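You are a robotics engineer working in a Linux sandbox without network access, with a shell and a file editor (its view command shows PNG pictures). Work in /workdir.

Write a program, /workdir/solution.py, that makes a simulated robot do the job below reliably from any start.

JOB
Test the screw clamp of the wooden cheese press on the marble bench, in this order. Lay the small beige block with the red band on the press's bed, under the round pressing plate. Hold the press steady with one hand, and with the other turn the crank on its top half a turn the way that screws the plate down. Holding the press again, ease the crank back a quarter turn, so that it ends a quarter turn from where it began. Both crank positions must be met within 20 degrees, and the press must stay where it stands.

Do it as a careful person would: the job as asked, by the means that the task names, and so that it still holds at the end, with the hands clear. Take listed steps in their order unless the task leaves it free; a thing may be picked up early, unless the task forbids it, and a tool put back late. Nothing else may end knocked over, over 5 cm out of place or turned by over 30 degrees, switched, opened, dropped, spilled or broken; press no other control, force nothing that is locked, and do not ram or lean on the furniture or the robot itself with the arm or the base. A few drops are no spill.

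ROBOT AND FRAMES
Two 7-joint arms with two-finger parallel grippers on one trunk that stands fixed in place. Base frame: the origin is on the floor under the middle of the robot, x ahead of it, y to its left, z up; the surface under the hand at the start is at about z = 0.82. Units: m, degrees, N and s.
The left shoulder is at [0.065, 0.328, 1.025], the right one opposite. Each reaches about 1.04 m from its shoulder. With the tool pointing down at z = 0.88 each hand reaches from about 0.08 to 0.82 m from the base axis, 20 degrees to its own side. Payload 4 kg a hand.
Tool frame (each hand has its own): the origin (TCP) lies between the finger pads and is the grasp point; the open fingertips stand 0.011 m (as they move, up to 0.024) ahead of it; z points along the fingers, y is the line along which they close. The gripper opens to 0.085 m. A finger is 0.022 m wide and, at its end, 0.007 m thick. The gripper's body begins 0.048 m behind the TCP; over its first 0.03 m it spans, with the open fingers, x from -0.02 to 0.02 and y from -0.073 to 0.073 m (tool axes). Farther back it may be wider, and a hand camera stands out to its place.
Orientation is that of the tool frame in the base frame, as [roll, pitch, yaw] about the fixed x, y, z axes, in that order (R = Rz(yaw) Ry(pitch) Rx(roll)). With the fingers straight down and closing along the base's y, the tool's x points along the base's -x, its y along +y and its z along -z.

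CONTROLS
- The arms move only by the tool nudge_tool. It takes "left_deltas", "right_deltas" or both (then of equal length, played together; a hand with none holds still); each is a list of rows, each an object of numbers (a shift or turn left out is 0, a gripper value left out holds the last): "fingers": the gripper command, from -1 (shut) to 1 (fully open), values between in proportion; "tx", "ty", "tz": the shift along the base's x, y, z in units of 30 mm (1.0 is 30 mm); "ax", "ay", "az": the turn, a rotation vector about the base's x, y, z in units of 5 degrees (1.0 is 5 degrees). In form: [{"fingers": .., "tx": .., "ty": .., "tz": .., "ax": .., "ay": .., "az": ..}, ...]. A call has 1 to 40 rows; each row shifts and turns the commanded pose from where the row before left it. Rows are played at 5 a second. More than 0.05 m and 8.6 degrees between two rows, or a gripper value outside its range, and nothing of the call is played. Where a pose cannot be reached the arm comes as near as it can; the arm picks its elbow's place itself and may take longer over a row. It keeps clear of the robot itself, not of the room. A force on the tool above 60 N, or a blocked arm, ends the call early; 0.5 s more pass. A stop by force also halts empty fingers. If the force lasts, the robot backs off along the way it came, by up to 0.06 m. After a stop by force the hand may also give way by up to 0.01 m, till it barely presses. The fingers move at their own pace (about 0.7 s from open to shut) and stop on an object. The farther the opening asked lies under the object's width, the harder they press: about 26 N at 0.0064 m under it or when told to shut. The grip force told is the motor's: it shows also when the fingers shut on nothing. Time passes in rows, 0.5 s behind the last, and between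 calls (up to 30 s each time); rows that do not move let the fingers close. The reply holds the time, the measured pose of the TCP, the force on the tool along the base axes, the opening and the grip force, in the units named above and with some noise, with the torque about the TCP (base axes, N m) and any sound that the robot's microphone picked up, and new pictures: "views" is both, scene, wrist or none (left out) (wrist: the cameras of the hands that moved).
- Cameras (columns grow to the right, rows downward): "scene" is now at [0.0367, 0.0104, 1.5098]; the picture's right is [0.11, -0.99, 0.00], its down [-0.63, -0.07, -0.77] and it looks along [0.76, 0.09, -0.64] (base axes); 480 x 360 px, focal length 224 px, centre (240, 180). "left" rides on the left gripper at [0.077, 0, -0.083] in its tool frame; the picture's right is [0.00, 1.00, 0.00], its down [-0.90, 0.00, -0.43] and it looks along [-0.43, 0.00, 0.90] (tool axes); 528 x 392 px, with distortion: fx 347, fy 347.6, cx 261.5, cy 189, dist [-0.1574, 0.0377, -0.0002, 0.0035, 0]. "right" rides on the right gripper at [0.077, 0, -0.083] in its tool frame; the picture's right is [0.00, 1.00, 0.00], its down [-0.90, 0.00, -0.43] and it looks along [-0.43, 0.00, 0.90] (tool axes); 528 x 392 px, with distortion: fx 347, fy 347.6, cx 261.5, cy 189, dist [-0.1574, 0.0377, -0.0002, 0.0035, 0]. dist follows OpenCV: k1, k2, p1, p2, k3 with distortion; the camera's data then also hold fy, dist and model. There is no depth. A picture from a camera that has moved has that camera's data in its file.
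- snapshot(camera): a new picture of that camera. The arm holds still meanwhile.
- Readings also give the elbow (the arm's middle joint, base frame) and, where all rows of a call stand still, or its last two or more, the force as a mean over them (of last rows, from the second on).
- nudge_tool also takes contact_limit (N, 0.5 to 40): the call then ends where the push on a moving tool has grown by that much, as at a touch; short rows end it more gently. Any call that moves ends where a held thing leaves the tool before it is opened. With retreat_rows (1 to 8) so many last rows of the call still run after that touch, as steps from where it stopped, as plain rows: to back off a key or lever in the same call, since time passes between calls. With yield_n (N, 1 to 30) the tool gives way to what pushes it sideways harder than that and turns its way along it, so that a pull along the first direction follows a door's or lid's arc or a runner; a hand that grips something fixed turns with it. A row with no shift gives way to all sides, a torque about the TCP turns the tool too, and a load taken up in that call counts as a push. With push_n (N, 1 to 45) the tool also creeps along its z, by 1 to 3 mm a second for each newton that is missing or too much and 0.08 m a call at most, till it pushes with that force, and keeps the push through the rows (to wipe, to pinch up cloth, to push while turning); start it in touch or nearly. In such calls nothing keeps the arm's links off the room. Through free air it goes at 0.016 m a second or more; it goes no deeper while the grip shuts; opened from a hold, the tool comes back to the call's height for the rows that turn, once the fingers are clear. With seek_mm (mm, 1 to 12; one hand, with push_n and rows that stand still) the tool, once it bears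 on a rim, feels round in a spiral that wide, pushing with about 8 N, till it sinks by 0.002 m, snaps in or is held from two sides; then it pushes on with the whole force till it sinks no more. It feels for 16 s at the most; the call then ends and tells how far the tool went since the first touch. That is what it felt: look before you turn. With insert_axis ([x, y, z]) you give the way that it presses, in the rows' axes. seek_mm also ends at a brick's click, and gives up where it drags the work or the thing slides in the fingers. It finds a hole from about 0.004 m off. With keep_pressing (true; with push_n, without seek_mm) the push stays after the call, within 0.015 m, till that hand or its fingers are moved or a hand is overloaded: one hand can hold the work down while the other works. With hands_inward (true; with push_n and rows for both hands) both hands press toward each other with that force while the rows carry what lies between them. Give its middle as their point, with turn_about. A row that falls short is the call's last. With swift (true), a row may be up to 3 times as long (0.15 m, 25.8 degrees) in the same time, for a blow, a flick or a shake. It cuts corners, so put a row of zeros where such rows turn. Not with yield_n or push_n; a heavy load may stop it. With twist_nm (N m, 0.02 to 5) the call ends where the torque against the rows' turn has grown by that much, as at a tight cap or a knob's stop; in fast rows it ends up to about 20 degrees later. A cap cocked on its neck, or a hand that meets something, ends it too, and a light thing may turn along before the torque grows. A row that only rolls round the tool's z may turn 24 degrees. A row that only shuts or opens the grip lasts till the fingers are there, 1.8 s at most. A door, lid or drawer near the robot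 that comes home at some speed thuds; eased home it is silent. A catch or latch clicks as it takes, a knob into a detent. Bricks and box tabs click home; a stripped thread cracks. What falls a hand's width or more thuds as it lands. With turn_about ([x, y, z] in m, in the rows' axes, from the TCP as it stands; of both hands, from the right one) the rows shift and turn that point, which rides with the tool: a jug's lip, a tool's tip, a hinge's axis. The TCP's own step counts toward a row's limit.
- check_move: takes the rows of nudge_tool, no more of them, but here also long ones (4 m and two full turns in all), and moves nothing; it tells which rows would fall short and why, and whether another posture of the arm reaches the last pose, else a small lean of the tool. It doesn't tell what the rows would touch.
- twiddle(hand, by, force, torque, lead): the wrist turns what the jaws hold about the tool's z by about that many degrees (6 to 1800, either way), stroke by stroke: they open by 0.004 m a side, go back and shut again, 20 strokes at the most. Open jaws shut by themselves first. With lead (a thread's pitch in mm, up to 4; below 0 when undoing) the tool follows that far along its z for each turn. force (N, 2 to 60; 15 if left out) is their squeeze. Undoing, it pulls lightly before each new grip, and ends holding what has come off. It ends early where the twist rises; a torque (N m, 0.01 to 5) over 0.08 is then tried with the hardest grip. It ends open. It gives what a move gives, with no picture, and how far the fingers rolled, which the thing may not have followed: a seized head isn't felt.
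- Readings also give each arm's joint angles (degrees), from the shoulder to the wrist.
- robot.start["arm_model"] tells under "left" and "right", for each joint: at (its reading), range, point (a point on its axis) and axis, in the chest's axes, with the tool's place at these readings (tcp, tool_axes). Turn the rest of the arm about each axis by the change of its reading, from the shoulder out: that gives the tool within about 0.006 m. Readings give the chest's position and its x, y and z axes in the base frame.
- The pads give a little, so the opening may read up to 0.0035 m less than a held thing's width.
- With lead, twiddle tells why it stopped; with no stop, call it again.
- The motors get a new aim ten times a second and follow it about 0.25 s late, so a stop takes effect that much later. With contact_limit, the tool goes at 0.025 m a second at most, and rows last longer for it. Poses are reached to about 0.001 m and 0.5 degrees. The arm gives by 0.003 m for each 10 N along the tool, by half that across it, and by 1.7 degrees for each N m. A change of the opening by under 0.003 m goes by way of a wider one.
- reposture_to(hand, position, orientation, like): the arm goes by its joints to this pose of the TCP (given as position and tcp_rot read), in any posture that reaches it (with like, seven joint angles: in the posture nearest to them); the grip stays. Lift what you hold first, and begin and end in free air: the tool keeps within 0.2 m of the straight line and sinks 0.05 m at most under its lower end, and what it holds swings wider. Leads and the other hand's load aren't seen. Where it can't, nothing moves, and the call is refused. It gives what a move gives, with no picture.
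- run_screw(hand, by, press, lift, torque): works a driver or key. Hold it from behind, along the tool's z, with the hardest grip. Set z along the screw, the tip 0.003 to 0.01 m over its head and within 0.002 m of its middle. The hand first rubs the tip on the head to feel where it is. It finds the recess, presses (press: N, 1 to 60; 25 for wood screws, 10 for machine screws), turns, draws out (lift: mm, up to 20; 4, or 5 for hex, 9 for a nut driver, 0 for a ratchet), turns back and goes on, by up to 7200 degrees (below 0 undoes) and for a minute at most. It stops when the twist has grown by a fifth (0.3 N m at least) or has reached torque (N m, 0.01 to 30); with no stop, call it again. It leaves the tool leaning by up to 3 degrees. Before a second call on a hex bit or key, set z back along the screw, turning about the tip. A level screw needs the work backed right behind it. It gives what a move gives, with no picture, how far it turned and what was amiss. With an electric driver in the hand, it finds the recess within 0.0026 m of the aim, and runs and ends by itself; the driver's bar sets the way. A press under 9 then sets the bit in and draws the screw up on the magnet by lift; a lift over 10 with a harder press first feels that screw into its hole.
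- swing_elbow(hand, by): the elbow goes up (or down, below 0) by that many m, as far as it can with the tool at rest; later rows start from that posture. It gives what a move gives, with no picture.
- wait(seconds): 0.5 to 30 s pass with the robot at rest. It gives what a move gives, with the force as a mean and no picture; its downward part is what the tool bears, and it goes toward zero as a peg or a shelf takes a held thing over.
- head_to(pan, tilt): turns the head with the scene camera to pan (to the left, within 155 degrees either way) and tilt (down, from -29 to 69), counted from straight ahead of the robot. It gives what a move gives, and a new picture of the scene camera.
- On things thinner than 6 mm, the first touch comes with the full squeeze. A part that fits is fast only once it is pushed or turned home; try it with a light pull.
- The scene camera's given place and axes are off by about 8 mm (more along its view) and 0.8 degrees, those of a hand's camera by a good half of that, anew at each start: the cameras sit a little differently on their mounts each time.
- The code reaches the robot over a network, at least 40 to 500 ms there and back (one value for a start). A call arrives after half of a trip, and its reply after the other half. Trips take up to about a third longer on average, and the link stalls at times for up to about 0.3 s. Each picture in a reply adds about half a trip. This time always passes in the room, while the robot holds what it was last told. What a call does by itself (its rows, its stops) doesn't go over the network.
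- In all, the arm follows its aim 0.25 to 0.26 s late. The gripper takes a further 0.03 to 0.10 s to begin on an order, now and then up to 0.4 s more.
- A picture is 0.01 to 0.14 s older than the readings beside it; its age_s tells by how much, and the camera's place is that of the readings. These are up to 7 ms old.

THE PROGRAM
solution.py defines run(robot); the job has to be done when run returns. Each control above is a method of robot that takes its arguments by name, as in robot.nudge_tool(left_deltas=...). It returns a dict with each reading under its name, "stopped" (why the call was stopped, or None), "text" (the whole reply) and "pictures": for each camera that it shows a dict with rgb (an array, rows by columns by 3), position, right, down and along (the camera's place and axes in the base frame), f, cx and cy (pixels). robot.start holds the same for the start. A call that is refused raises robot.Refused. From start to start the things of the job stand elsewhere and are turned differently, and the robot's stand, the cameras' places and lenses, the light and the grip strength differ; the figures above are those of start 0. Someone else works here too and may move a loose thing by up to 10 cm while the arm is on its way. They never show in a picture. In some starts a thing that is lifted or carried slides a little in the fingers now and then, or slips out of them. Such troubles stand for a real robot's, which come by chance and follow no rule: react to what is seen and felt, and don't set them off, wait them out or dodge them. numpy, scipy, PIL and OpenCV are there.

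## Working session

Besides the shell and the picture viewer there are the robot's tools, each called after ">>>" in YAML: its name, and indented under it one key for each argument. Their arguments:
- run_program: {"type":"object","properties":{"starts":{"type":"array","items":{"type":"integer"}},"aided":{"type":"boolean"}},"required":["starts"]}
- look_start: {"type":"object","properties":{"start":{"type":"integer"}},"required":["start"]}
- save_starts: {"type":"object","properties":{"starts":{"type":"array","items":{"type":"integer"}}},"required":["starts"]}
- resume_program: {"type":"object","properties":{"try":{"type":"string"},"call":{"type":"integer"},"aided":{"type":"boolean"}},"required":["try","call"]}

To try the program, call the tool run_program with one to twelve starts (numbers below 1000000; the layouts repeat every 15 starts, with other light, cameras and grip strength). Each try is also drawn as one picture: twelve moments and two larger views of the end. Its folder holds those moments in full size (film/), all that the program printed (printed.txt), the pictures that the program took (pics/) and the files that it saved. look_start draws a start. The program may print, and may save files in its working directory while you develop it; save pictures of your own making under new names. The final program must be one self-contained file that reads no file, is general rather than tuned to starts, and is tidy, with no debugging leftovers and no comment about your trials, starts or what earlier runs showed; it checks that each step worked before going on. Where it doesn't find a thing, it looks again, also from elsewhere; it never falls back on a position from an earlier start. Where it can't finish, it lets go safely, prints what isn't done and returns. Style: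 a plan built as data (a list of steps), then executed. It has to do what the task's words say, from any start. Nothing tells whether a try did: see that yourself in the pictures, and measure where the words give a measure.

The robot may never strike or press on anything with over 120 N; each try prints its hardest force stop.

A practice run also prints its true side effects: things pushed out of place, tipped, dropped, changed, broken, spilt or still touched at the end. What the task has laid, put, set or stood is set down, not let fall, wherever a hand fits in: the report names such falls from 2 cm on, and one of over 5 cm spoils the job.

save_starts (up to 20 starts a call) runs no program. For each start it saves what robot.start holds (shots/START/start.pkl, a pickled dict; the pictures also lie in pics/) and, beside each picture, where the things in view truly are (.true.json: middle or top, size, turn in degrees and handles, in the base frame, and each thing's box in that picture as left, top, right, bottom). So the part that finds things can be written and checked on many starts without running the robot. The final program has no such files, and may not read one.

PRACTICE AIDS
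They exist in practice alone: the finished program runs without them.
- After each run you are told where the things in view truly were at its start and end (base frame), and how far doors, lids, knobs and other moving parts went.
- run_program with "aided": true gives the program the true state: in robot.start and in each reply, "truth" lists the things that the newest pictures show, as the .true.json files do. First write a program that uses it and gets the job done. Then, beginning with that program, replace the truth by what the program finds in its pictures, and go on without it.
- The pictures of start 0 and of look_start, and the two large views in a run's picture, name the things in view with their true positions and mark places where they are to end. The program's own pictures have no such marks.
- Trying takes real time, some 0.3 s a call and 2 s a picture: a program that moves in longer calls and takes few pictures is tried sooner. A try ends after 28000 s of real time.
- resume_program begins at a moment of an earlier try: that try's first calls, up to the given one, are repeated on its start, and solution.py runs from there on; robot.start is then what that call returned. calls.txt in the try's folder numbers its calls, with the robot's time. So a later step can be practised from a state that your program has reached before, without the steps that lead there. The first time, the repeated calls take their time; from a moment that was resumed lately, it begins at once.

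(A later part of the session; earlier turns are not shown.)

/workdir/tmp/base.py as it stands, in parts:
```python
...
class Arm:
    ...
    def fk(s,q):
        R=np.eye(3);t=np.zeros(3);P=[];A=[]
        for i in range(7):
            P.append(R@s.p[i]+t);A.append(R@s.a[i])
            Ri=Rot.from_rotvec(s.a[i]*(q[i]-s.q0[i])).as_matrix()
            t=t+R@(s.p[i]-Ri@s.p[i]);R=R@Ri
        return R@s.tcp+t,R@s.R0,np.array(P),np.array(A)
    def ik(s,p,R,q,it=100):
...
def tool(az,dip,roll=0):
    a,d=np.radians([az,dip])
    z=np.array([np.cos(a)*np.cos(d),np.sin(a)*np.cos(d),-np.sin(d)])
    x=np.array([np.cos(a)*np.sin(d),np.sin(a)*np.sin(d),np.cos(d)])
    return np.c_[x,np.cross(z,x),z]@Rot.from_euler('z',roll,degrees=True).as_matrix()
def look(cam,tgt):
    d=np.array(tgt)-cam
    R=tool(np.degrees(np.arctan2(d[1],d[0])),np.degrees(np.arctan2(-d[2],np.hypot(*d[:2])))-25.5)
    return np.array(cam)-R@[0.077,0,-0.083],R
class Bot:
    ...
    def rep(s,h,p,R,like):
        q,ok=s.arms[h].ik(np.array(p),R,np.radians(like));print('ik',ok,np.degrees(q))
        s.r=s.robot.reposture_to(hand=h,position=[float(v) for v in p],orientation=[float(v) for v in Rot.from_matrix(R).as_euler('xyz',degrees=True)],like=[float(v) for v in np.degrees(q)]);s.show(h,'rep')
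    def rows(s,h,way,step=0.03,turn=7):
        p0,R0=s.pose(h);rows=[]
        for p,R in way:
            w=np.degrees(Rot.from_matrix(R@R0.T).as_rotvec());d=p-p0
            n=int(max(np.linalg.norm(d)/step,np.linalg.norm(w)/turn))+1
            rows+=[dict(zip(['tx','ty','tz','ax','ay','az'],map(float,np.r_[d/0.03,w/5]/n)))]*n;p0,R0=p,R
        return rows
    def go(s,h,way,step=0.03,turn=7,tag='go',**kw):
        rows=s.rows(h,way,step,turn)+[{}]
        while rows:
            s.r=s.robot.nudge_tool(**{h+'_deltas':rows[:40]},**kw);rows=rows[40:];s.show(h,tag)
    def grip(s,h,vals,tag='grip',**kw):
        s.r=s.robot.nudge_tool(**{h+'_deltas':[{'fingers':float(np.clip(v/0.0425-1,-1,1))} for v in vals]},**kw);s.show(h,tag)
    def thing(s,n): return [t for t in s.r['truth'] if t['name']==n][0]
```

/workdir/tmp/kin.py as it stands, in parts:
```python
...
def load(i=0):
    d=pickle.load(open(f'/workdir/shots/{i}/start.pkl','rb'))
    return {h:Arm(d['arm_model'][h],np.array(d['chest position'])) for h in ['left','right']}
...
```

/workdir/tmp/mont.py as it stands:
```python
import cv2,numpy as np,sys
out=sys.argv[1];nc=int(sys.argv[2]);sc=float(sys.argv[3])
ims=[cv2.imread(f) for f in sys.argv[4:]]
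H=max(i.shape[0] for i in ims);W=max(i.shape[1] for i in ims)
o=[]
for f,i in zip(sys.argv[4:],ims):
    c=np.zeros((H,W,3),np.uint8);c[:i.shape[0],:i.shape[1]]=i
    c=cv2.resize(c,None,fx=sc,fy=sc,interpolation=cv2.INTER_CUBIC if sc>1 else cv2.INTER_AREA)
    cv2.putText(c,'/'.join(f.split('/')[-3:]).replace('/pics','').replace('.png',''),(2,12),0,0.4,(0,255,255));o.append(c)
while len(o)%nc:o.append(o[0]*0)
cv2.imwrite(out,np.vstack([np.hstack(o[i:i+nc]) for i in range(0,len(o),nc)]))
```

```bash
cd /workdir; grep -v '   >' runs/004_start0/printed.txt | head -26 | cut -c1-230; ls runs/004_start0/pics/*.png | xargs -n1 basename | tr '\n' ' '
```

```text
ik True [ 11.9984 -25.9923   7.575  107.5602  -7.1097  49.1448  13.5323]
rep left 7.1 None [0.4197, 0.2803, 1.2504] [-179.9, -50.0, -14.9] q [12.5, -26.1, 7.7, 107.5, -6.4, 49.2, 12.7] F [0.4, 1.0, 0.7] T [-0.04, -0.06, -0.03] w 0.0853 0.1 [0.0]
ik True [ 11.992  -25.9942   7.599  107.5698  -7.1231  49.1501  13.5719]
rep right 14.5 None [0.4198, -0.2801, 1.2495] [179.8, -49.8, 15.1] q [12.1, -25.9, 7.6, 107.4, -6.8, 49.4, 13.4] F [-0.1, 0.3, 0.0] T [-0.02, -0.03, 0.02] w 0.085 0.0 [0.0]
go right 17.6 None [0.5688, -0.0273, 1.041] [-179.3, -75.0, 29.3] q [45.8, 24.1, 18.7, 133.6, 4.2, -51.8, -9.7] F [-0.9, 0.3, 0.4] T [-0.01, 0.02, 0.02] w 0.085 0.0 [0.0]
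go right 20.2 None [0.6753, 0.0314, 1.0084] [179.7, -75.3, 30.3] q [43.0, 38.2, 17.9, 112.8, 5.5, -45.5, -14.0] F [0.3, 0.3, -1.3] T [-0.01, -0.01, 0.02] w 0.085 0.0 [0.0]
grip right 23.4 None [0.6731, 0.0347, 1.0087] [179.8, -75.2, 30.8] q [43.0, 38.0, 17.6, 112.8, 6.0, -45.3, -14.1] F [-2.7, 3.7, 0.4] T [-0.06, 0.16, 0.07] w 0.0195 26.0 [0.0]
go left 26.1 None [0.5497, 0.0597, 1.2401] [179.6, -74.8, 0.0] q [-64.5, -35.2, -79.8, 105.9, 8.0, 11.0, -44.6] F [0.2, 0.1, 0.0] T [0.01, -0.01, 0.01] w 0.0853 0.1 [0.0]
go left 28.7 None [0.666, 0.0596, 1.2076] [179.9, -75.3, 0.4] q [-93.2, -36.8, -101.4, 97.1, 5.6, 3.0, -43.1] F [-0.2, -0.6, 0.4] T [0.01, -0.01, -0.01] w 0.0853 0.0 [0.0]
grip left 31.1 None [0.6666, 0.06, 1.2074] [179.8, -75.3, 0.4] q [-93.3, -36.7, -101.6, 97.1, 5.6, 2.9, -43.0] F [1.2, 0.2, -0.8] T [-0.11, 0.02, -0.15] w 0.0278 15.0 [0.0]
a=20 left 32.7 None [0.6363, 0.0648, 1.2076] [-179.1, -74.6, -5.7] q [-88.1, -30.3, -100.0, 103.9, 8.7, -2.1, -39.4] F [4.0, -2.0, 1.2] T [0.12, 0.01, -0.16] w 0.0278 14.4 [17.9]
 right 32.7 None [0.6731, 0.0347, 1.0087] [-180.0, -75.1, 30.4] q [43.1, 38.0, 17.6, 112.8, 5.6, -45.2, -14.0] F [-3.9, 3.0, 0.6] T [0.1, -0.1, -0.05] w 0.0195 26.0 [17.9]
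a=40 left 34.4 None [0.6068, 0.0791, 1.2078] [-179.0, -75.0, -10.1] q [-81.4, -24.6, -95.1, 111.1, 11.6, -7.8, -36.2] F [3.0, -4.4, -3.1] T [0.08, 0.04, -0.18] w 0.0278 14.4 [36.6]
 right 34.4 None [0.6731, 0.0347, 1.0087] [-180.0, -75.2, 30.4] q [43.1, 38.0, 17.6, 112.8, 5.6, -45.3, -14.0] F [-2.5, 2.6, 0.6] T [-0.04, -0.05, -0.02] w 0.0195 26.4 [36.6]
a=60 left 36.1 None [0.5851, 0.1007, 1.2084] [-178.7, -74.9, -14.8] q [-74.3, -17.2, -89.0, 116.8, 15.6, -12.1, -31.9] F [-1.7, -8.3, -1.0] T [0.17, 0.11, -0.26] w 0.0285 14.8 [54.2]
 right 36.1 None [0.6733, 0.0348, 1.0089] [-180.0, -75.2, 30.5] q [43.1, 38.0, 17.6, 112.7, 5.7, -45.3, -14.1] F [-2.1, 4.5, 0.3] T [-0.03, -0.12, -0.09] w 0.0195 25.6 [54.2]
a=80 left 37.7 None [0.5778, 0.1341, 1.2123] [177.4, -75.2, -15.6] q [-61.2, -7.0, -75.4, 120.4, 22.2, -15.5, -27.7] F [-8.6, -9.7, -0.5] T [0.07, 0.0, -0.33] w 0.0285 15.6 [75.6]
 right 37.7 None [0.6752, 0.0355, 1.0108] [-178.1, -75.1, 28.5] q [42.7, 37.9, 17.3, 112.2, 6.1, -44.6, -14.6] F [3.4, 5.2, 0.9] T [0.16, 0.3, 0.16] w 0.0198 26.0 [75.6]
a=100 left 39.3 None [0.5784, 0.1721, 1.2109] [180.0, -75.1, -21.7] q [-43.5, -4.4, -49.8, 122.0, 48.5, -21.5, -45.7] F [-8.3, -2.1, 1.7] T [-0.05, -0.01, -0.16] w 0.028 15.0 [100.5]
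 right 39.3 None [0.6742, 0.0354, 1.0104] [-178.7, -75.4, 29.1] q [42.9, 38.1, 17.5, 112.5, 5.7, -45.3, -14.3] F [0.1, 5.5, 0.0] T [0.23, -0.12, -0.06] w 0.0198 25.9 [100.5]
a=120 left 40.9 None [0.5884, 0.1985, 1.209] [-179.4, -75.2, -27.0] q [-44.9, -0.6, -43.2, 120.5, 65.5, -30.2, -54.7] F [-7.2, -1.3, 2.0] T [-0.04, -0.02, -0.18] w 0.0282 15.0 [118.7]
 right 40.9 None [0.6735, 0.0357, 1.01] [-179.2, -75.5, 29.6] q [43.1, 38.1, 17.6, 112.7, 5.5, -45.6, -14.1] F [-1.5, 4.5, 0.6] T [0.17, 0.0, 0.04] w 0.0198 25.6 [118.7]
a=140 left 42.6 None [0.6085, 0.2203, 1.2083] [179.1, -74.9, -30.7] q [-47.0, 5.8, -40.8, 115.2, 78.8, -36.0, -60.5] F [-6.1, -2.0, 0.4] T [0.03, -0.05, -0.25] w 0.0282 14.8 [137.4]
 right 42.6 None [0.6731, 0.0356, 1.0098] [-179.4, -75.5, 29.8] q [43.2, 38.1, 17.6, 112.8, 5.4, -45.6, -14.1] F [-2.6, 4.6, 0.5] T [0.17, -0.02, 0.04] w 0.0191 26.1 [137.4]
a=160 left 44.2 None [0.6366, 0.2363, 1.2081] [-179.2, -75.0, -36.3] q [-46.7, 12.8, -39.6, 108.6, 87.2, -38.3, -62.9] F [-6.4, -3.3, -1.4] T [0.02, -0.06, -0.29] w 0.0281 14.9 [157.1]
 right 44.2 None [0.6735, 0.0355, 1.0099] [-179.1, -75.3, 29.6] q [43.0, 38.0, 17.5, 112.6, 5.7, -45.2, -14.2] F [-1.3, 4.9, 0.6] T [0.0, 0.01, -0.25] w 0.0191 25.6 [157.1]
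000_left.png 000_right.png 000_scene.png 005_right.png 006_right.png 008_right.png 009_left.png 011_left.png 012_left.png 012_scene.png 013_left.png 013_scene.png 014_left.png 014_scene.png 015_left.png 015_scene.png 016_left.png 016_scene.png 017_left.png 017_scene.png 018_left.png 018_scene.png 019_left.png 019_scene.png 020_left.png 020_scene.png 021_left.png 021_scene.png 022_left.png 022_scene.png 023_left.png 023_scene.png 
```

View /workdir/runs/004_start0/film.png

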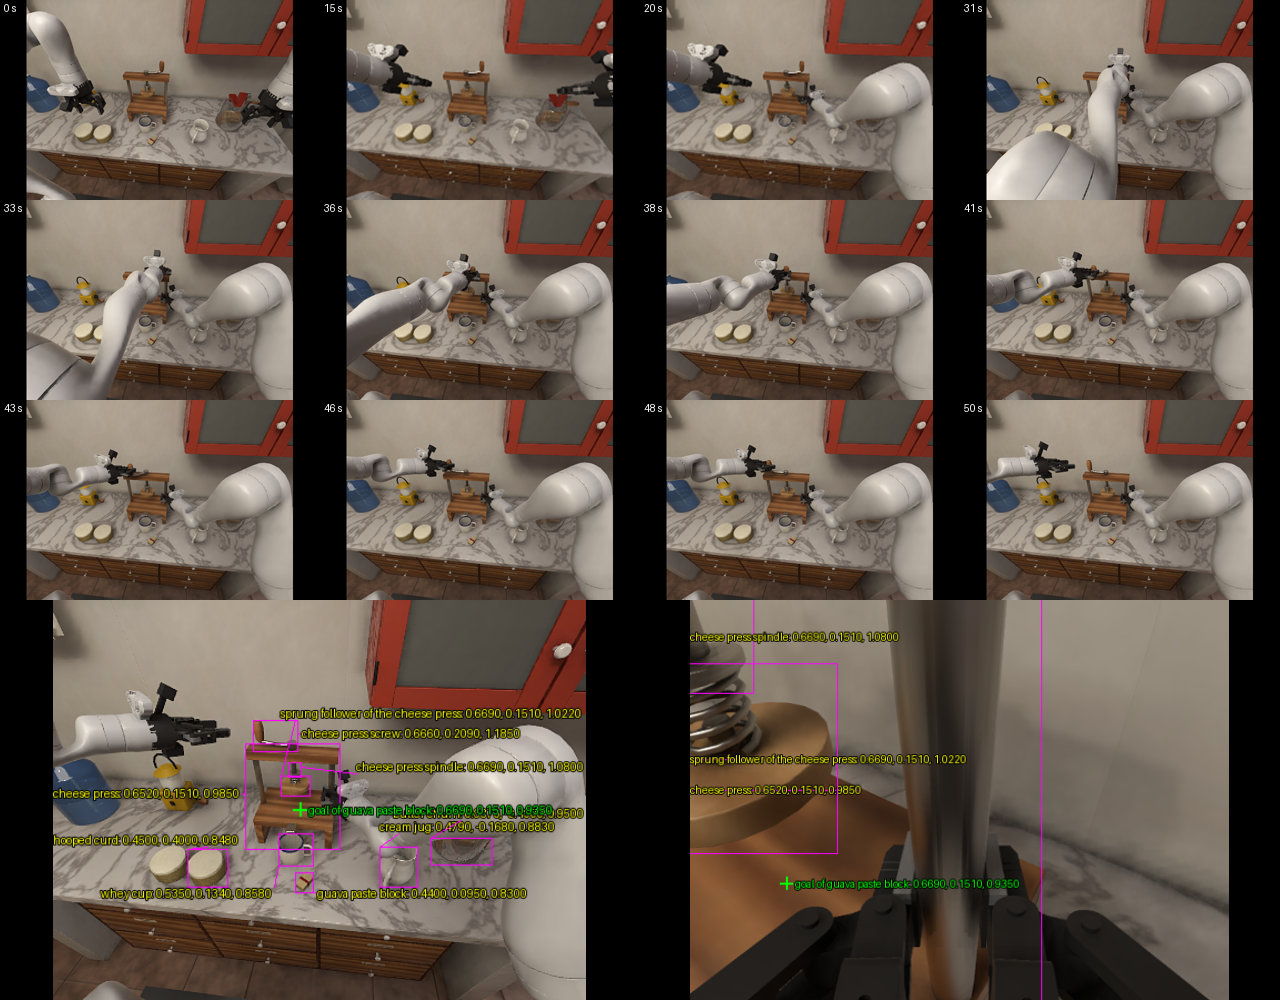

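```bash
cd /workdir; cat > tmp/t1.py <<'E'
import sys;sys.path.insert(0,'tmp')
from base import *
d=pickle.load(open('shots/0/start.pkl','rb'));A={h:Arm(d['arm_model'][h],np.array(d['chest position'])) for h in ['left','right']}
P=np.array([.67,.15,0])
def knob(a): return P+[-0.09*np.sin(np.radians(a)),-0.09*np.cos(np.radians(a)),1.208]
def hp(a):
    R=tool(0-40*a/180,15);return knob(a)-0.004*R[:,2],R
def follow(arm,q,p,R):
    p0,R0,_,_=arm.fk(q);w=Rot.from_matrix(R@R0.T).as_rotvec()
    for t in np.linspace(0,1,21)[1:]:
        q,ok=arm.ik(p0+(p-p0)*t,Rot.from_rotvec(w*t).as_matrix()@R0,q)
    print(ok,np.degrees(q).round(1),arm.fk(q)[2][3]);return q
q=np.radians([12.5, -26.1, 7.7, 107.5, -6.4, 49.2, 12.7])
p,R=hp(0);q=follow(A['left'],q,p-.12*R[:,2],R)
for a in range(0,181,20): q=follow(A['left'],q,*hp(a))
q=np.radians([12.1, -25.9, 7.6, 107.4, -6.8, 49.4, 13.4]);post=P+[0,-0.12,1.01];R=tool(30,15)
q=follow(A['right'],q,post-.12*R[:,2],R)
q=follow(A['right'],q,post,R)
for qq in ([-64.5, -35.2, -79.8, 105.9, 8.0, 11.0, -44.6],[-93.2, -36.8, -101.4, 97.1, 5.6, 3.0, -43.1],[-44.4, 19.4, -38.2, 100.5, 96.9, -40.4, -68.6]): print(A['left'].fk(np.radians(qq))[2][3])
E
python3 tmp/t1.py; cd runs/004_start0/pics; python3 ../../../tmp/mont.py ../../../tmp/m.png 3 1 005_right.png 006_right.png 009_left.png 011_left.png 012_left.png 016_left.png 021_left.png 022_left.png 023_left.png
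```

```text
True [-64.7 -35.7 -79.9 105.9   8.1  11.  -45. ] [-0.0566  0.1078  1.3628]
True [ -93.4  -35.9 -102.    96.9    7.2    3.2  -43.8] [0.0617 0.0776 1.3618]
True [-87.6 -30.8 -99.1 104.    9.7  -2.3 -41.2] [0.0379 0.1096 1.3828]
True [-81.7 -24.5 -95.1 110.9  13.1  -7.7 -37.8] [0.0217 0.1531 1.4049]
True [-75.3 -16.8 -89.3 116.8  17.4 -12.6 -33.5] [0.0162 0.2091 1.4257]
True [-63.7  -8.  -77.2 120.7  23.5 -15.8 -29.2] [0.0221 0.2766 1.4406]
True [-46.8  -4.4 -53.5 122.1  48.3 -21.7 -45.6] [0.0288 0.3083 1.444 ]
True [-48.3  -0.6 -46.6 120.2  66.5 -30.1 -55.8] [0.0486 0.3281 1.4455]
True [-50.3   5.9 -44.5 115.4  78.  -35.1 -59.6] [0.0793 0.3643 1.4438]
True [-49.9  13.3 -43.5 108.5  88.2 -37.4 -63.5] [0.1144 0.4055 1.4353]
True [-47.   20.4 -42.1 100.3  98.  -39.  -68.7] [0.1524 0.4391 1.4207]
True [ 49.2  24.6  23.4 133.7   5.9 -52.1 -12.2] [ 0.1803 -0.1996  1.4064]
True [ 45.9  37.8  21.6 113.8   6.7 -45.5 -16.9] [ 0.2452 -0.1475  1.3557]
[-0.0562  0.111   1.365 ]
[0.0614 0.0725 1.3579]
[0.1526 0.4299 1.4231]
```

View /workdir/tmp/m.png

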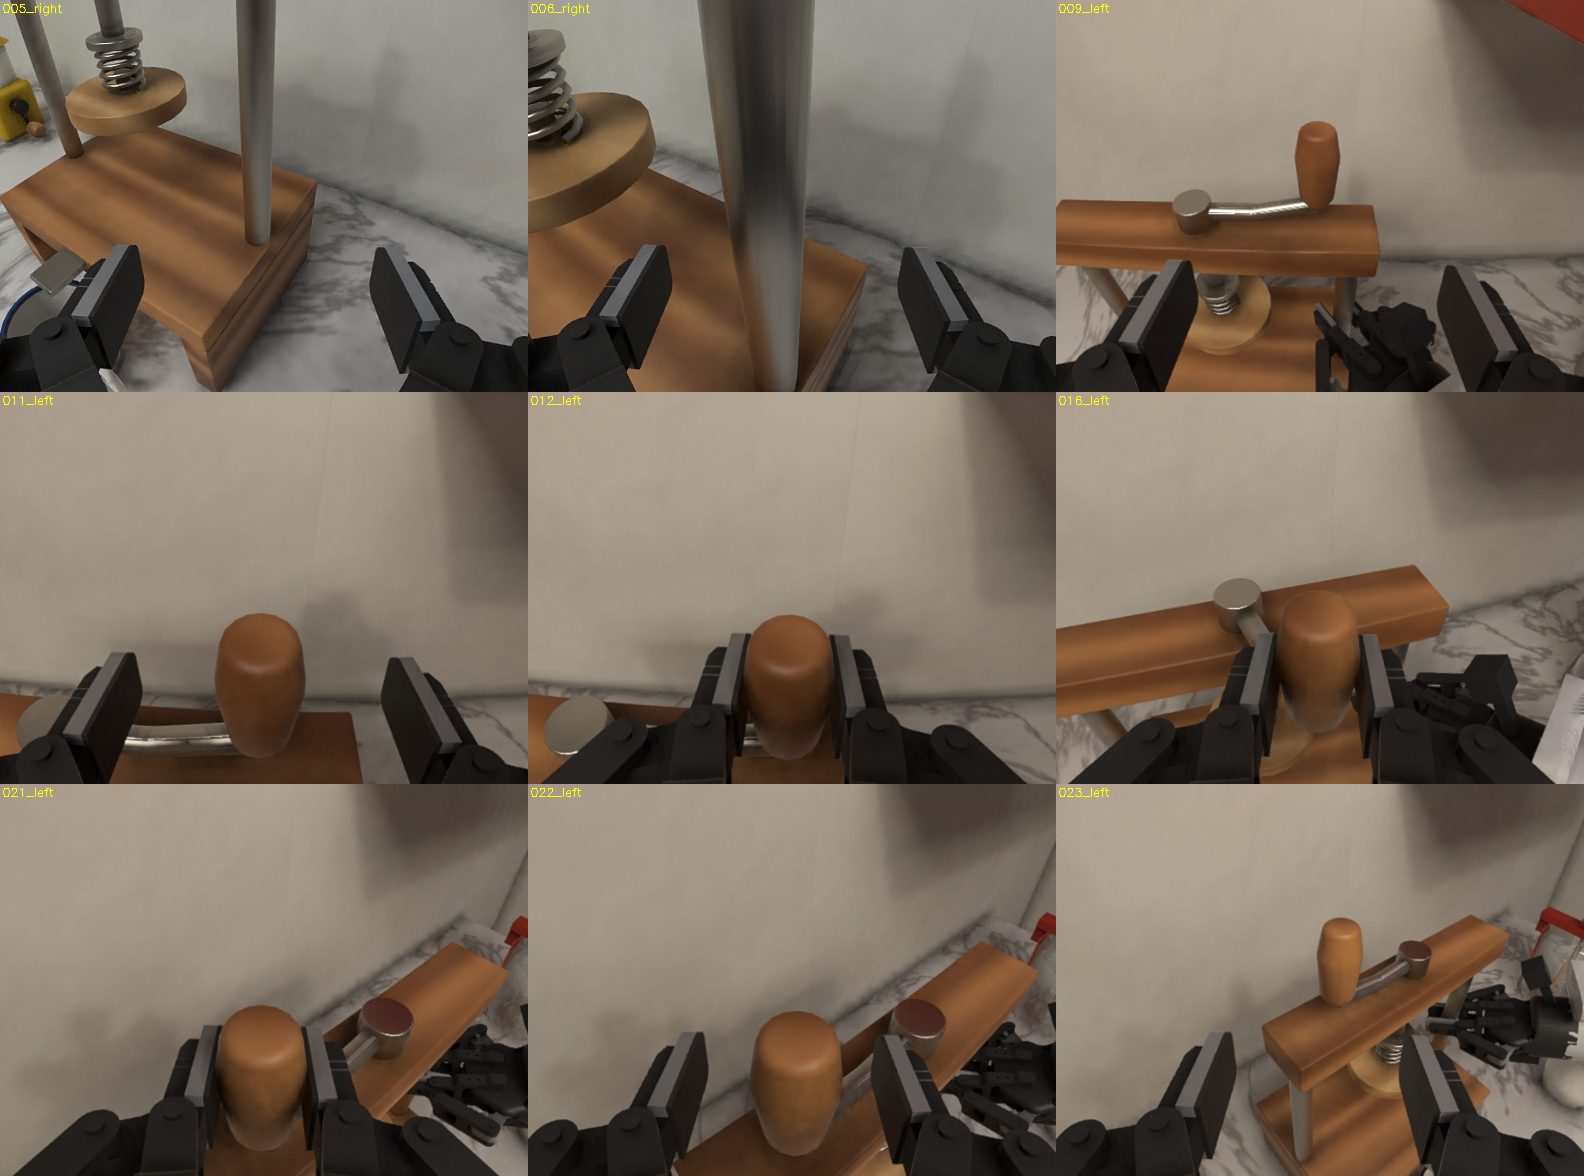

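```bash
cd /workdir; cat tmp/base.py > solution.py; cat >> solution.py <<'E'
def run(robot):
    b=Bot(robot);P=np.r_[b.thing('cheese press bed')['top'][:2],0]
    k=b.thing('guava paste block');B=np.array(k['centre']);yaw=k['yaw']
    b.rep('left',[0.42,0.28,1.25],tool(-15,40),[15,0,0,110,0,30,0])
    b.rep('right',[0.42,-0.28,1.25],tool(15,40),[15,0,0,110,0,30,0])
    h='right'
    b.go('left',[look(P+[-.33,.2,1.28],P+[0,0,1.04])],views='wrist')
    b.go('left',[(np.array([0.42,0.3,1.25]),tool(-15,30))])
    b.go(h,[look(P+[-.33,-.2,1.28],P+[0,0,1.04])],views='wrist')
    R=tool(45,60);cam=B+[0,0,.33];p=cam-R@[.077,0,-.083]
    b.go(h,[(p-.025*R[:,1],R)],views='wrist')
    b.go(h,[(p+.025*R[:,1],R)],views='wrist')
    az=(yaw-20)%90+20;wide=abs((az-yaw+90)%180-90)>45;w=0.05 if wide else 0.032
    def gp(c,az,dip):
        R=tool(az,dip);d=np.radians(dip);a=np.radians(az)
        return np.r_[c[:2]-0.007*np.array([np.cos(a),np.sin(a)]),c[2]+0.024*np.sin(d)+0.011*np.cos(d)+0.002],R
    g,R=gp(np.r_[B[:2],.82],az,55)
    st,Rs=gp(P+[-.057,-.062,.935],20,55)
    way=[(g-.1*R[:,2],R),(g,R),(g+[0,0,.14],R),(P+[-.24,-.11,.99],tool(50,55)),(st+[0,0,.025],Rs),(st,Rs)]
    r=robot.check_move(right_deltas=b.rows(h,way,9,999));print(r['text'],{k:v for k,v in r.items() if k!='text'})
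    r=robot.check_move(right_deltas=b.rows(h,way+[(st+[.5,0,0],Rs),(np.array([0.05,0.05,1.2]),tool(90,30))],9,999));print(r['text'],{k:v for k,v in r.items() if k!='text'})
    b.go(h,way[:1],views='wrist')
    b.grip(h,[w+.028]*2)
    b.go(h,way[1:2],step=.015,views='wrist',contact_limit=5)
    b.grip(h,[0],views='wrist')
    b.go(h,way[2:3],views='wrist')
    b.go(h,way[3:5],views='wrist')
    b.go(h,[(st-[0,0,.008],Rs)],step=.002,views='wrist',contact_limit=3)
    b.grip(h,[w+.028]*2,views='wrist');print(b.thing('guava paste block'))
    g2,R2=gp(P+[-.057,-.062,.935],20,30)
    b.go(h,[(st-.04*Rs[:,2],Rs),(g2-.06*R2[:,2],R2)],views='wrist')
    b.go(h,[(g2,R2)],step=.015,views='wrist',contact_limit=5)
    b.grip(h,[0],views='wrist')
    g3,R3=gp(P+[0,0,.935],20,30)
    b.go(h,[(g2+[0,0,.007],R2),(g3+[0,0,.007],R3)],step=.015,views='both',contact_limit=5)
    b.go(h,[(g3-[0,0,.008],R3)],step=.002,views='wrist',contact_limit=3)
    b.go('left',[look(P+[-.12,.27,1.08],P+[-.07,-.03,1.0])],views='wrist')
    b.grip(h,[w+.028]*2,views='wrist');print(b.thing('guava paste block'))
    b.go(h,[(g3-.1*R3[:,2],R3)],views='wrist')
    b.go('left',[(np.array([0.42,0.3,1.25]),tool(-15,30))])
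    b.go(h,[(np.array([0.45,-0.1,1.2]),tool(60,20))],views='wrist')
    b.go('left',[look(np.array([.42,.22,1.1]),[.4,-.2,1.22])],views='wrist')
    b.go('left',[look(np.array([.45,.3,1.3]),[.1,-.1,1.1])],views='wrist')
E
```

```text
(no output)
```

>>> run_program:
  starts: [0]
  aided: true

```text
start 0: the program ran to its end; ended at 81 s after 29 calls; force stops 0; side effects: none; picture: runs/005_start0/film.png
truly, at the start (base frame, m): guava paste block middle [0.44, 0.095, 0.83], turned -31.0 degrees; cheese press bed top [0.67, 0.15, 0.935], turned -90.0 degrees; cheese press middle [0.652, 0.15, 0.985], turned -90.0 degrees; cheese press screw middle [0.67, 0.092, 1.185], turned to 0.0 degrees (shut 0.0, open 360.0); hooped curd middle [0.45, 0.4, 0.848], turned 90.0 degrees; butter churn crank middle [0.63, -0.465, 1.03], turned to -0.0 degrees (shut 0.0, open 360.0); cream jug middle [0.479, -0.168, 0.883], turned 150.0 degrees; butter churn middle [0.637, -0.4, 0.95], turned -90.0 degrees; hooped curd middle [0.45, 0.52, 0.848], turned 90.0 degrees; cheese press spindle middle [0.67, 0.15, 1.086], slid to 0.0 (shut 0.0, open 0.048); churn dasher middle [0.63, -0.4, 0.889], turned to -0.0 degrees (shut 0.0, open 360.0); sprung follower of the cheese press middle [0.67, 0.15, 1.028], slid to -0.0 (shut 0.0, open 0.02); whey cup middle [0.535, 0.134, 0.858], turned -90.0 degrees
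truly, at the end (base frame, m): guava paste block middle [0.67, 0.15, 0.945], turned -70.0 degrees; cheese press bed top [0.67, 0.15, 0.935], turned -90.0 degrees; cheese press middle [0.653, 0.15, 0.985], turned -90.0 degrees; cheese press screw middle [0.67, 0.092, 1.185], turned to 0.0 degrees (shut 0.0, open 360.0); cheese press spindle middle [0.67, 0.15, 1.086], slid to 0.0 (shut 0.0, open 0.048); cream jug middle [0.479, -0.168, 0.883], turned 150.0 degrees; sprung follower of the cheese press middle [0.67, 0.15, 1.028], slid to -0.0 (shut 0.0, open 0.02); first meat safe door middle [0.609, -0.225, 1.549], turned to 0.0 degrees (shut 0.0, open 100.0); whey cup middle [0.535, 0.134, 0.858], turned -90.0 degrees; hooped curd middle [0.452, 0.399, 0.848], turned 91.0 degrees
truly, parts that move: cheese press screw turns from 0 (shut) to 360 (open) degrees: 0 at the start, 0 to 0 on the way, 0 at the end; butter churn crank turns from 0 (shut) to 360 (open) degrees: -0 at the start, -0 to -0 on the way, -0 at the end; cheese press spindle slides from 0 (shut) to 48 (open) mm: 0 at the start, 0 to 0 on the way, 0 at the end; churn dasher turns from 0 (shut) to 360 (open) degrees: -0 at the start, -0 to -0 on the way, -0 at the end; sprung follower of the cheese press slides from 0 (shut) to 20 (open) mm: -0 at the start, -0 to -0 on the way, -0 at the end; first meat safe door turns from 0 (shut) to 100 (open) degrees: 0 at the start, 0 to 0 on the way, 0 at the end; dishcloth drawer slides from 0 (shut) to 331 (open) mm: 0 at the start, 0 to 0 on the way, 0 at the end; lantern crank turns from 0 (shut) to 360 (open) degrees: -0 at the start, -0 to -0 on the way, -0 at the end
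-7.8, 8.9] F [-0.4, 0.1, 0.9] T [0.01, -0.01, 0.06] w 0.0478 25.7 [0.0]
   > right joints allow a turn about the tool's z of: [220.0, -360.0]
   > stopped in row 6 (right hand): the force on the tool changed by as much as was asked; the commanded pose now lies on the row's line, as far along as the tool got
go left 61.0 None [0.5648, 0.3249, 1.0192] [-0.3, -79.3, 99.8] q [110.1, -99.0, 91.4, 86.9, -3.9, 64.2, 97.4] F [0.4, 1.2, -0.2] T [-0.03, 0.01, 0.0] w 0.0853 0.1 [0.0]
   > left joints allow a turn about the tool's z of: [110.0, -320.0]
grip right 62.4 None [0.6631, 0.1469, 0.9592] [-180.0, -59.9, 19.9] q [-115.8, -47.7, -147.0, 88.3, -40.0, -6.9, 9.1] F [0.6, -0.4, -0.2] T [0.0, 0.01, 0.01] w 0.0778 0.0 [0.0]
   > right joints allow a turn about the tool's z of: [220.0, -360.0]
{'name': 'guava paste block', 'centre': [0.67, 0.15, 0.945], 'size': [0.05, 0.032, 0.02], 'yaw': -70.0, 'tilt': 0, 'foot_top_z': [0.935, 0.955]}
go right 64.0 None [0.5819, 0.1173, 1.0083] [-179.9, -59.9, 19.9] q [-102.2, -37.9, -137.0, 101.5, -41.6, -6.7, 9.3] F [-0.8, 0.4, -0.8] T [0.02, -0.04, 0.02] w 0.0778 0.0 [0.0]
   > right joints allow a turn about the tool's z of: [220.0, -360.0]
go left 67.1 None [0.4208, 0.3013, 1.2499] [179.6, -59.7, -14.5] q [13.5, -31.4, 13.2, 117.0, -12.7, 36.2, 22.5] F [0.4, 0.0, -0.1] T [-0.04, 0.07, -0.01] w 0.0853 0.1 [0.0]
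   > left joints allow a turn about the tool's z of: [230.0, -250.0]
go right 70.9 None [0.4494, -0.0987, 1.1996] [-179.5, -70.1, 59.6] q [-142.4, 5.3, -136.6, 120.2, 102.3, -58.5, -70.9] F [0.0, 0.0, 0.4] T [-0.02, -0.01, 0.0] w 0.0778 0.0 [0.0]
   > right joints allow a turn about the tool's z of: [100.0, -240.0]
go left 78.3 stopped in row 16 (left hand): the arm was blocked (hand on something outside); the commanded pose is now the measured one [0.4126, 0.1122, 1.1043] [2.8, -50.6, 87.5] q [-39.4, 80.4, -50.4, 121.0, -71.9, 78.2, 172.9] F [-0.2, -0.7, 0.3] T [-0.07, -0.01, -0.02] w 0.0853 0.0 [0.0]
   > left joints allow a turn about the tool's z of: [60.0, -350.0]
   > the left wrist leant on something, up to 36 N
   > stops so far: 1
   > stopped in row 16 (left hand): the arm was blocked (hand on something outside); the commanded pose is now the measured one
go left 80.7 None [0.3908, 0.2337, 1.2305] [-0.3, -85.5, 49.3] q [-42.6, 54.3, -61.0, 75.5, -42.1, 113.5, 102.9] F [0.1, 0.0, -0.4] T [0.03, 0.02, 0.0] w 0.0853 0.0 [0.0]
   > left joints allow a turn about the tool's z of: [150.0, -280.0]
   > stops so far: 1
```

```bash
cd /workdir; grep -v 'joints allow' runs/005_start0/printed.txt | head -42 | cut -c1-330; cd runs/005_start0/pics; python3 ../../../tmp/mont.py ../../../tmp/m.png 4 0.85 $(ls *.png | grep -v 000_)
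```

```text
ik True [ 11.9984 -25.9923   7.575  107.5602  -7.1097  49.1448  13.5323]
rep left 7.1 None [0.4197, 0.2803, 1.2504] [-179.9, -50.0, -14.9] q [12.5, -26.1, 7.7, 107.5, -6.4, 49.2, 12.7] F [0.4, 1.0, 0.7] T [-0.04, -0.06, -0.03] w 0.0853 0.1 [0.0]
ik True [ 11.992  -25.9942   7.599  107.5698  -7.1231  49.1501  13.5719]
rep right 14.5 None [0.4198, -0.2794, 1.2498] [179.9, -49.8, 15.2] q [12.9, -25.9, 8.0, 107.3, -6.5, 49.4, 13.0] F [-0.1, 0.3, 0.0] T [-0.02, -0.03, 0.02] w 0.085 0.0 [0.0]
go left 16.4 None [0.4033, 0.3123, 1.1942] [179.0, -83.4, -30.4] q [56.3, -58.2, 48.7, 142.8, -7.7, 2.9, 47.6] F [-0.1, 0.1, 0.0] T [-0.05, -0.04, 0.0] w 0.0853 0.2 [0.0]
go left 18.2 None [0.4193, 0.2993, 1.2501] [-180.0, -60.4, -14.9] q [12.2, -31.8, 12.4, 117.7, -14.2, 35.5, 23.9] F [0.5, 0.1, 0.6] T [0.01, 0.02, -0.02] w 0.0853 0.0 [0.0]
go right 21.0 None [0.4036, -0.0127, 1.194] [-178.9, -83.7, 29.8] q [-7.7, -13.4, -56.6, 138.8, -27.9, -34.7, 10.0] F [0.5, 0.5, 0.4] T [-0.01, 0.0, 0.02] w 0.085 0.0 [0.0]
go right 23.5 None [0.4041, 0.0958, 1.0502] [-179.8, -30.2, 45.0] q [-82.9, -25.2, -112.6, 96.4, -37.9, 46.9, 27.0] F [0.1, 0.0, 0.0] T [0.01, -0.02, 0.01] w 0.085 0.1 [0.0]
go right 24.7 None [0.4402, 0.0589, 1.0504] [179.8, -30.0, 45.2] q [-90.5, -23.9, -114.1, 96.9, -39.6, 48.0, 34.7] F [-0.1, -0.1, 1.1] T [0.0, -0.02, 0.01] w 0.085 0.0 [0.0]
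every row is in reach {'stopped': None, 'every row is in reach': '', 'truth': [{'name': 'guava paste block', 'centre': [0.44, 0.095, 0.83], 'size': [0.05, 0.032, 0.02], 'yaw': -31.0, 'tilt': 0, 'foot_top_z': [0.82, 0.84]}, {'name': 'cheese press bed', 'top': [0.67, 0.15, 0.935], 'size': [0.1, 0.1], 'yaw': -90.0}, {'name': 'chees
right hand would fall short: row 7, 8 (row 7: joint 4 at its end (1 is at the shoulder); short by 0.262 m and 0.0 degrees; another posture of the arm reaches the last pose) {'stopped': None, 'right hand would fall short': 'row 7, 8 (row 7: joint 4 at its end (1 is at the shoulder); short by 0.262 m and 0.0 degrees; another postu
go right 26.8 None [0.4069, 0.039, 0.9298] [-180.0, -34.9, 58.8] q [-113.2, -22.2, -141.0, 120.7, -76.6, 28.5, 91.0] F [0.7, 0.2, -0.8] T [-0.02, -0.02, -0.03] w 0.085 0.1 [0.0]
grip right 28.0 None [0.407, 0.0396, 0.929] [-180.0, -34.9, 58.7] q [-113.2, -22.4, -141.0, 120.7, -76.8, 28.5, 91.2] F [-0.5, 0.1, -0.8] T [-0.01, -0.01, 0.02] w 0.0785 0.0 [0.0]
go right 32.7 None [0.4352, 0.0899, 0.8475] [-180.0, -34.9, 59.2] q [-116.5, -37.8, -146.2, 115.7, -99.8, 30.2, 108.7] F [0.1, -0.4, 0.4] T [0.0, 0.0, -0.01] w 0.0785 0.1 [0.0]
grip right 34.4 None [0.4355, 0.0898, 0.8479] [179.9, -35.0, 59.3] q [-116.4, -37.7, -146.1, 115.7, -99.8, 30.1, 108.7] F [-0.3, 0.0, -0.9] T [-0.01, -0.01, 0.0] w 0.0479 25.3 [0.0]
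go right 36.2 None [0.4369, 0.0889, 0.9882] [179.9, -35.0, 59.2] q [-107.5, -23.7, -135.2, 105.7, -57.4, 36.3, 66.1] F [0.3, -0.3, 0.2] T [-0.02, -0.02, 0.01] w 0.0479 26.0 [0.0]
go right 38.9 None [0.6056, 0.0849, 0.9857] [-179.8, -35.0, 19.9] q [-106.8, -47.0, -116.3, 80.3, -51.5, 44.2, 16.0] F [0.3, 0.7, -0.8] T [-0.02, -0.03, -0.01] w 0.0479 25.7 [0.0]
go right 42.4 stopped in row 15 (right hand): the force on the tool changed by as much as was asked; the commanded pose now lies on the row's line, as far along as the tool got [0.6068, 0.0856, 0.9632] [-179.9, -35.0, 19.9] q [-107.7, -47.9, -118.8, 82.0, -52.5, 40.9, 17.2] F [0.7, 0.2, 1.2] T [-0.01, -0.01, -0.01] w 0.0479 25.7
   > stopped in row 15 (right hand): the force on the tool changed by as much as was asked; the commanded pose now lies on the row's line, as far along as the tool got
grip right 43.8 None [0.6068, 0.0856, 0.9631] [-179.9, -35.0, 19.9] q [-107.7, -47.9, -118.8, 82.0, -52.6, 40.9, 17.3] F [0.6, 0.3, 0.2] T [0.01, 0.01, 0.01] w 0.0779 0.1 [0.0]
{'name': 'guava paste block', 'centre': [0.614, 0.088, 0.945], 'size': [0.05, 0.032, 0.02], 'yaw': -70.0, 'tilt': 0, 'foot_top_z': [0.935, 0.955]}
go right 46.6 None [0.5584, 0.0676, 0.9888] [179.7, -60.0, 20.3] q [-119.3, -29.7, -161.9, 113.7, -45.2, -23.6, 22.0] F [-0.6, -0.1, -0.4] T [0.0, -0.02, 0.04] w 0.0779 0.1 [0.0]
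go right 49.8 None [0.6066, 0.0861, 0.9584] [-179.7, -60.0, 19.7] q [-119.8, -38.0, -156.9, 106.2, -33.2, -20.1, 8.2] F [0.8, 0.3, 0.2] T [-0.01, 0.01, -0.01] w 0.0779 0.1 [0.0]
grip right 51.5 None [0.6064, 0.086, 0.9592] [-179.6, -60.1, 19.7] q [-119.8, -37.9, -157.0, 106.3, -33.2, -20.2, 8.2] F [0.8, 0.2, -0.2] T [0.01, 0.01, -0.01] w 0.0478 25.3 [0.0]
go right 55.9 None [0.6635, 0.147, 0.9642] [-179.7, -60.0, 19.7] q [-115.8, -47.3, -146.8, 88.2, -40.3, -6.5, 9.4] F [0.7, -0.4, -0.1] T [-0.03, -0.05, 0.0] w 0.0478 25.7 [0.0]
go right 57.7 stopped in row 6 (right hand): the force on the tool changed by as much as was asked; the commanded pose now lies on the row's line, as far along as the tool got [0.6632, 0.1471, 0.9591] [-179.6, -60.3, 19.6] q [-116.2, -47.6, -147.8, 88.6, -39.8, -7.8, 8.9] F [-0.4, 0.1, 0.9] T [0.01, -0.01, 0.06] w 0.0478 25.7 [0
   > stopped in row 6 (right hand): the force on the tool changed by as much as was asked; the commanded pose now lies on the row's line, as far along as the tool got
go left 61.0 None [0.5648, 0.3249, 1.0192] [-0.3, -79.3, 99.8] q [110.1, -99.0, 91.4, 86.9, -3.9, 64.2, 97.4] F [0.4, 1.2, -0.2] T [-0.03, 0.01, 0.0] w 0.0853 0.1 [0.0]
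grip right 62.4 None [0.6631, 0.1469, 0.9592] [-180.0, -59.9, 19.9] q [-115.8, -47.7, -147.0, 88.3, -40.0, -6.9, 9.1] F [0.6, -0.4, -0.2] T [0.0, 0.01, 0.01] w 0.0778 0.0 [0.0]
{'name': 'guava paste block', 'centre': [0.67, 0.15, 0.945], 'size': [0.05, 0.032, 0.02], 'yaw': -70.0, 'tilt': 0, 'foot_top_z': [0.935, 0.955]}
go right 64.0 None [0.5819, 0.1173, 1.0083] [-179.9, -59.9, 19.9] q [-102.2, -37.9, -137.0, 101.5, -41.6, -6.7, 9.3] F [-0.8, 0.4, -0.8] T [0.02, -0.04, 0.02] w 0.0778 0.0 [0.0]
go left 67.1 None [0.4208, 0.3013, 1.2499] [179.6, -59.7, -14.5] q [13.5, -31.4, 13.2, 117.0, -12.7, 36.2, 22.5] F [0.4, 0.0, -0.1] T [-0.04, 0.07, -0.01] w 0.0853 0.1 [0.0]
go right 70.9 None [0.4494, -0.0987, 1.1996] [-179.5, -70.1, 59.6] q [-142.4, 5.3, -136.6, 120.2, 102.3, -58.5, -70.9] F [0.0, 0.0, 0.4] T [-0.02, -0.01, 0.0] w 0.0778 0.0 [0.0]
go left 78.3 stopped in row 16 (left hand): the arm was blocked (hand on something outside); the commanded pose is now the measured one [0.4126, 0.1122, 1.1043] [2.8, -50.6, 87.5] q [-39.4, 80.4, -50.4, 121.0, -71.9, 78.2, 172.9] F [-0.2, -0.7, 0.3] T [-0.07, -0.01, -0.02] w 0.0853 0.0 [0.0]
   > the left wrist leant on something, up to 36 N
   > stops so far: 1
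   > stopped in row 16 (left hand): the arm was blocked (hand on something outside); the commanded pose is now the measured one
go left 80.7 None [0.3908, 0.2337, 1.2305] [-0.3, -85.5, 49.3] q [-42.6, 54.3, -61.0, 75.5, -42.1, 113.5, 102.9] F [0.1, 0.0, -0.4] T [0.03, 0.02, 0.0] w 0.0853 0.0 [0.0]
   > stops so far: 1
```

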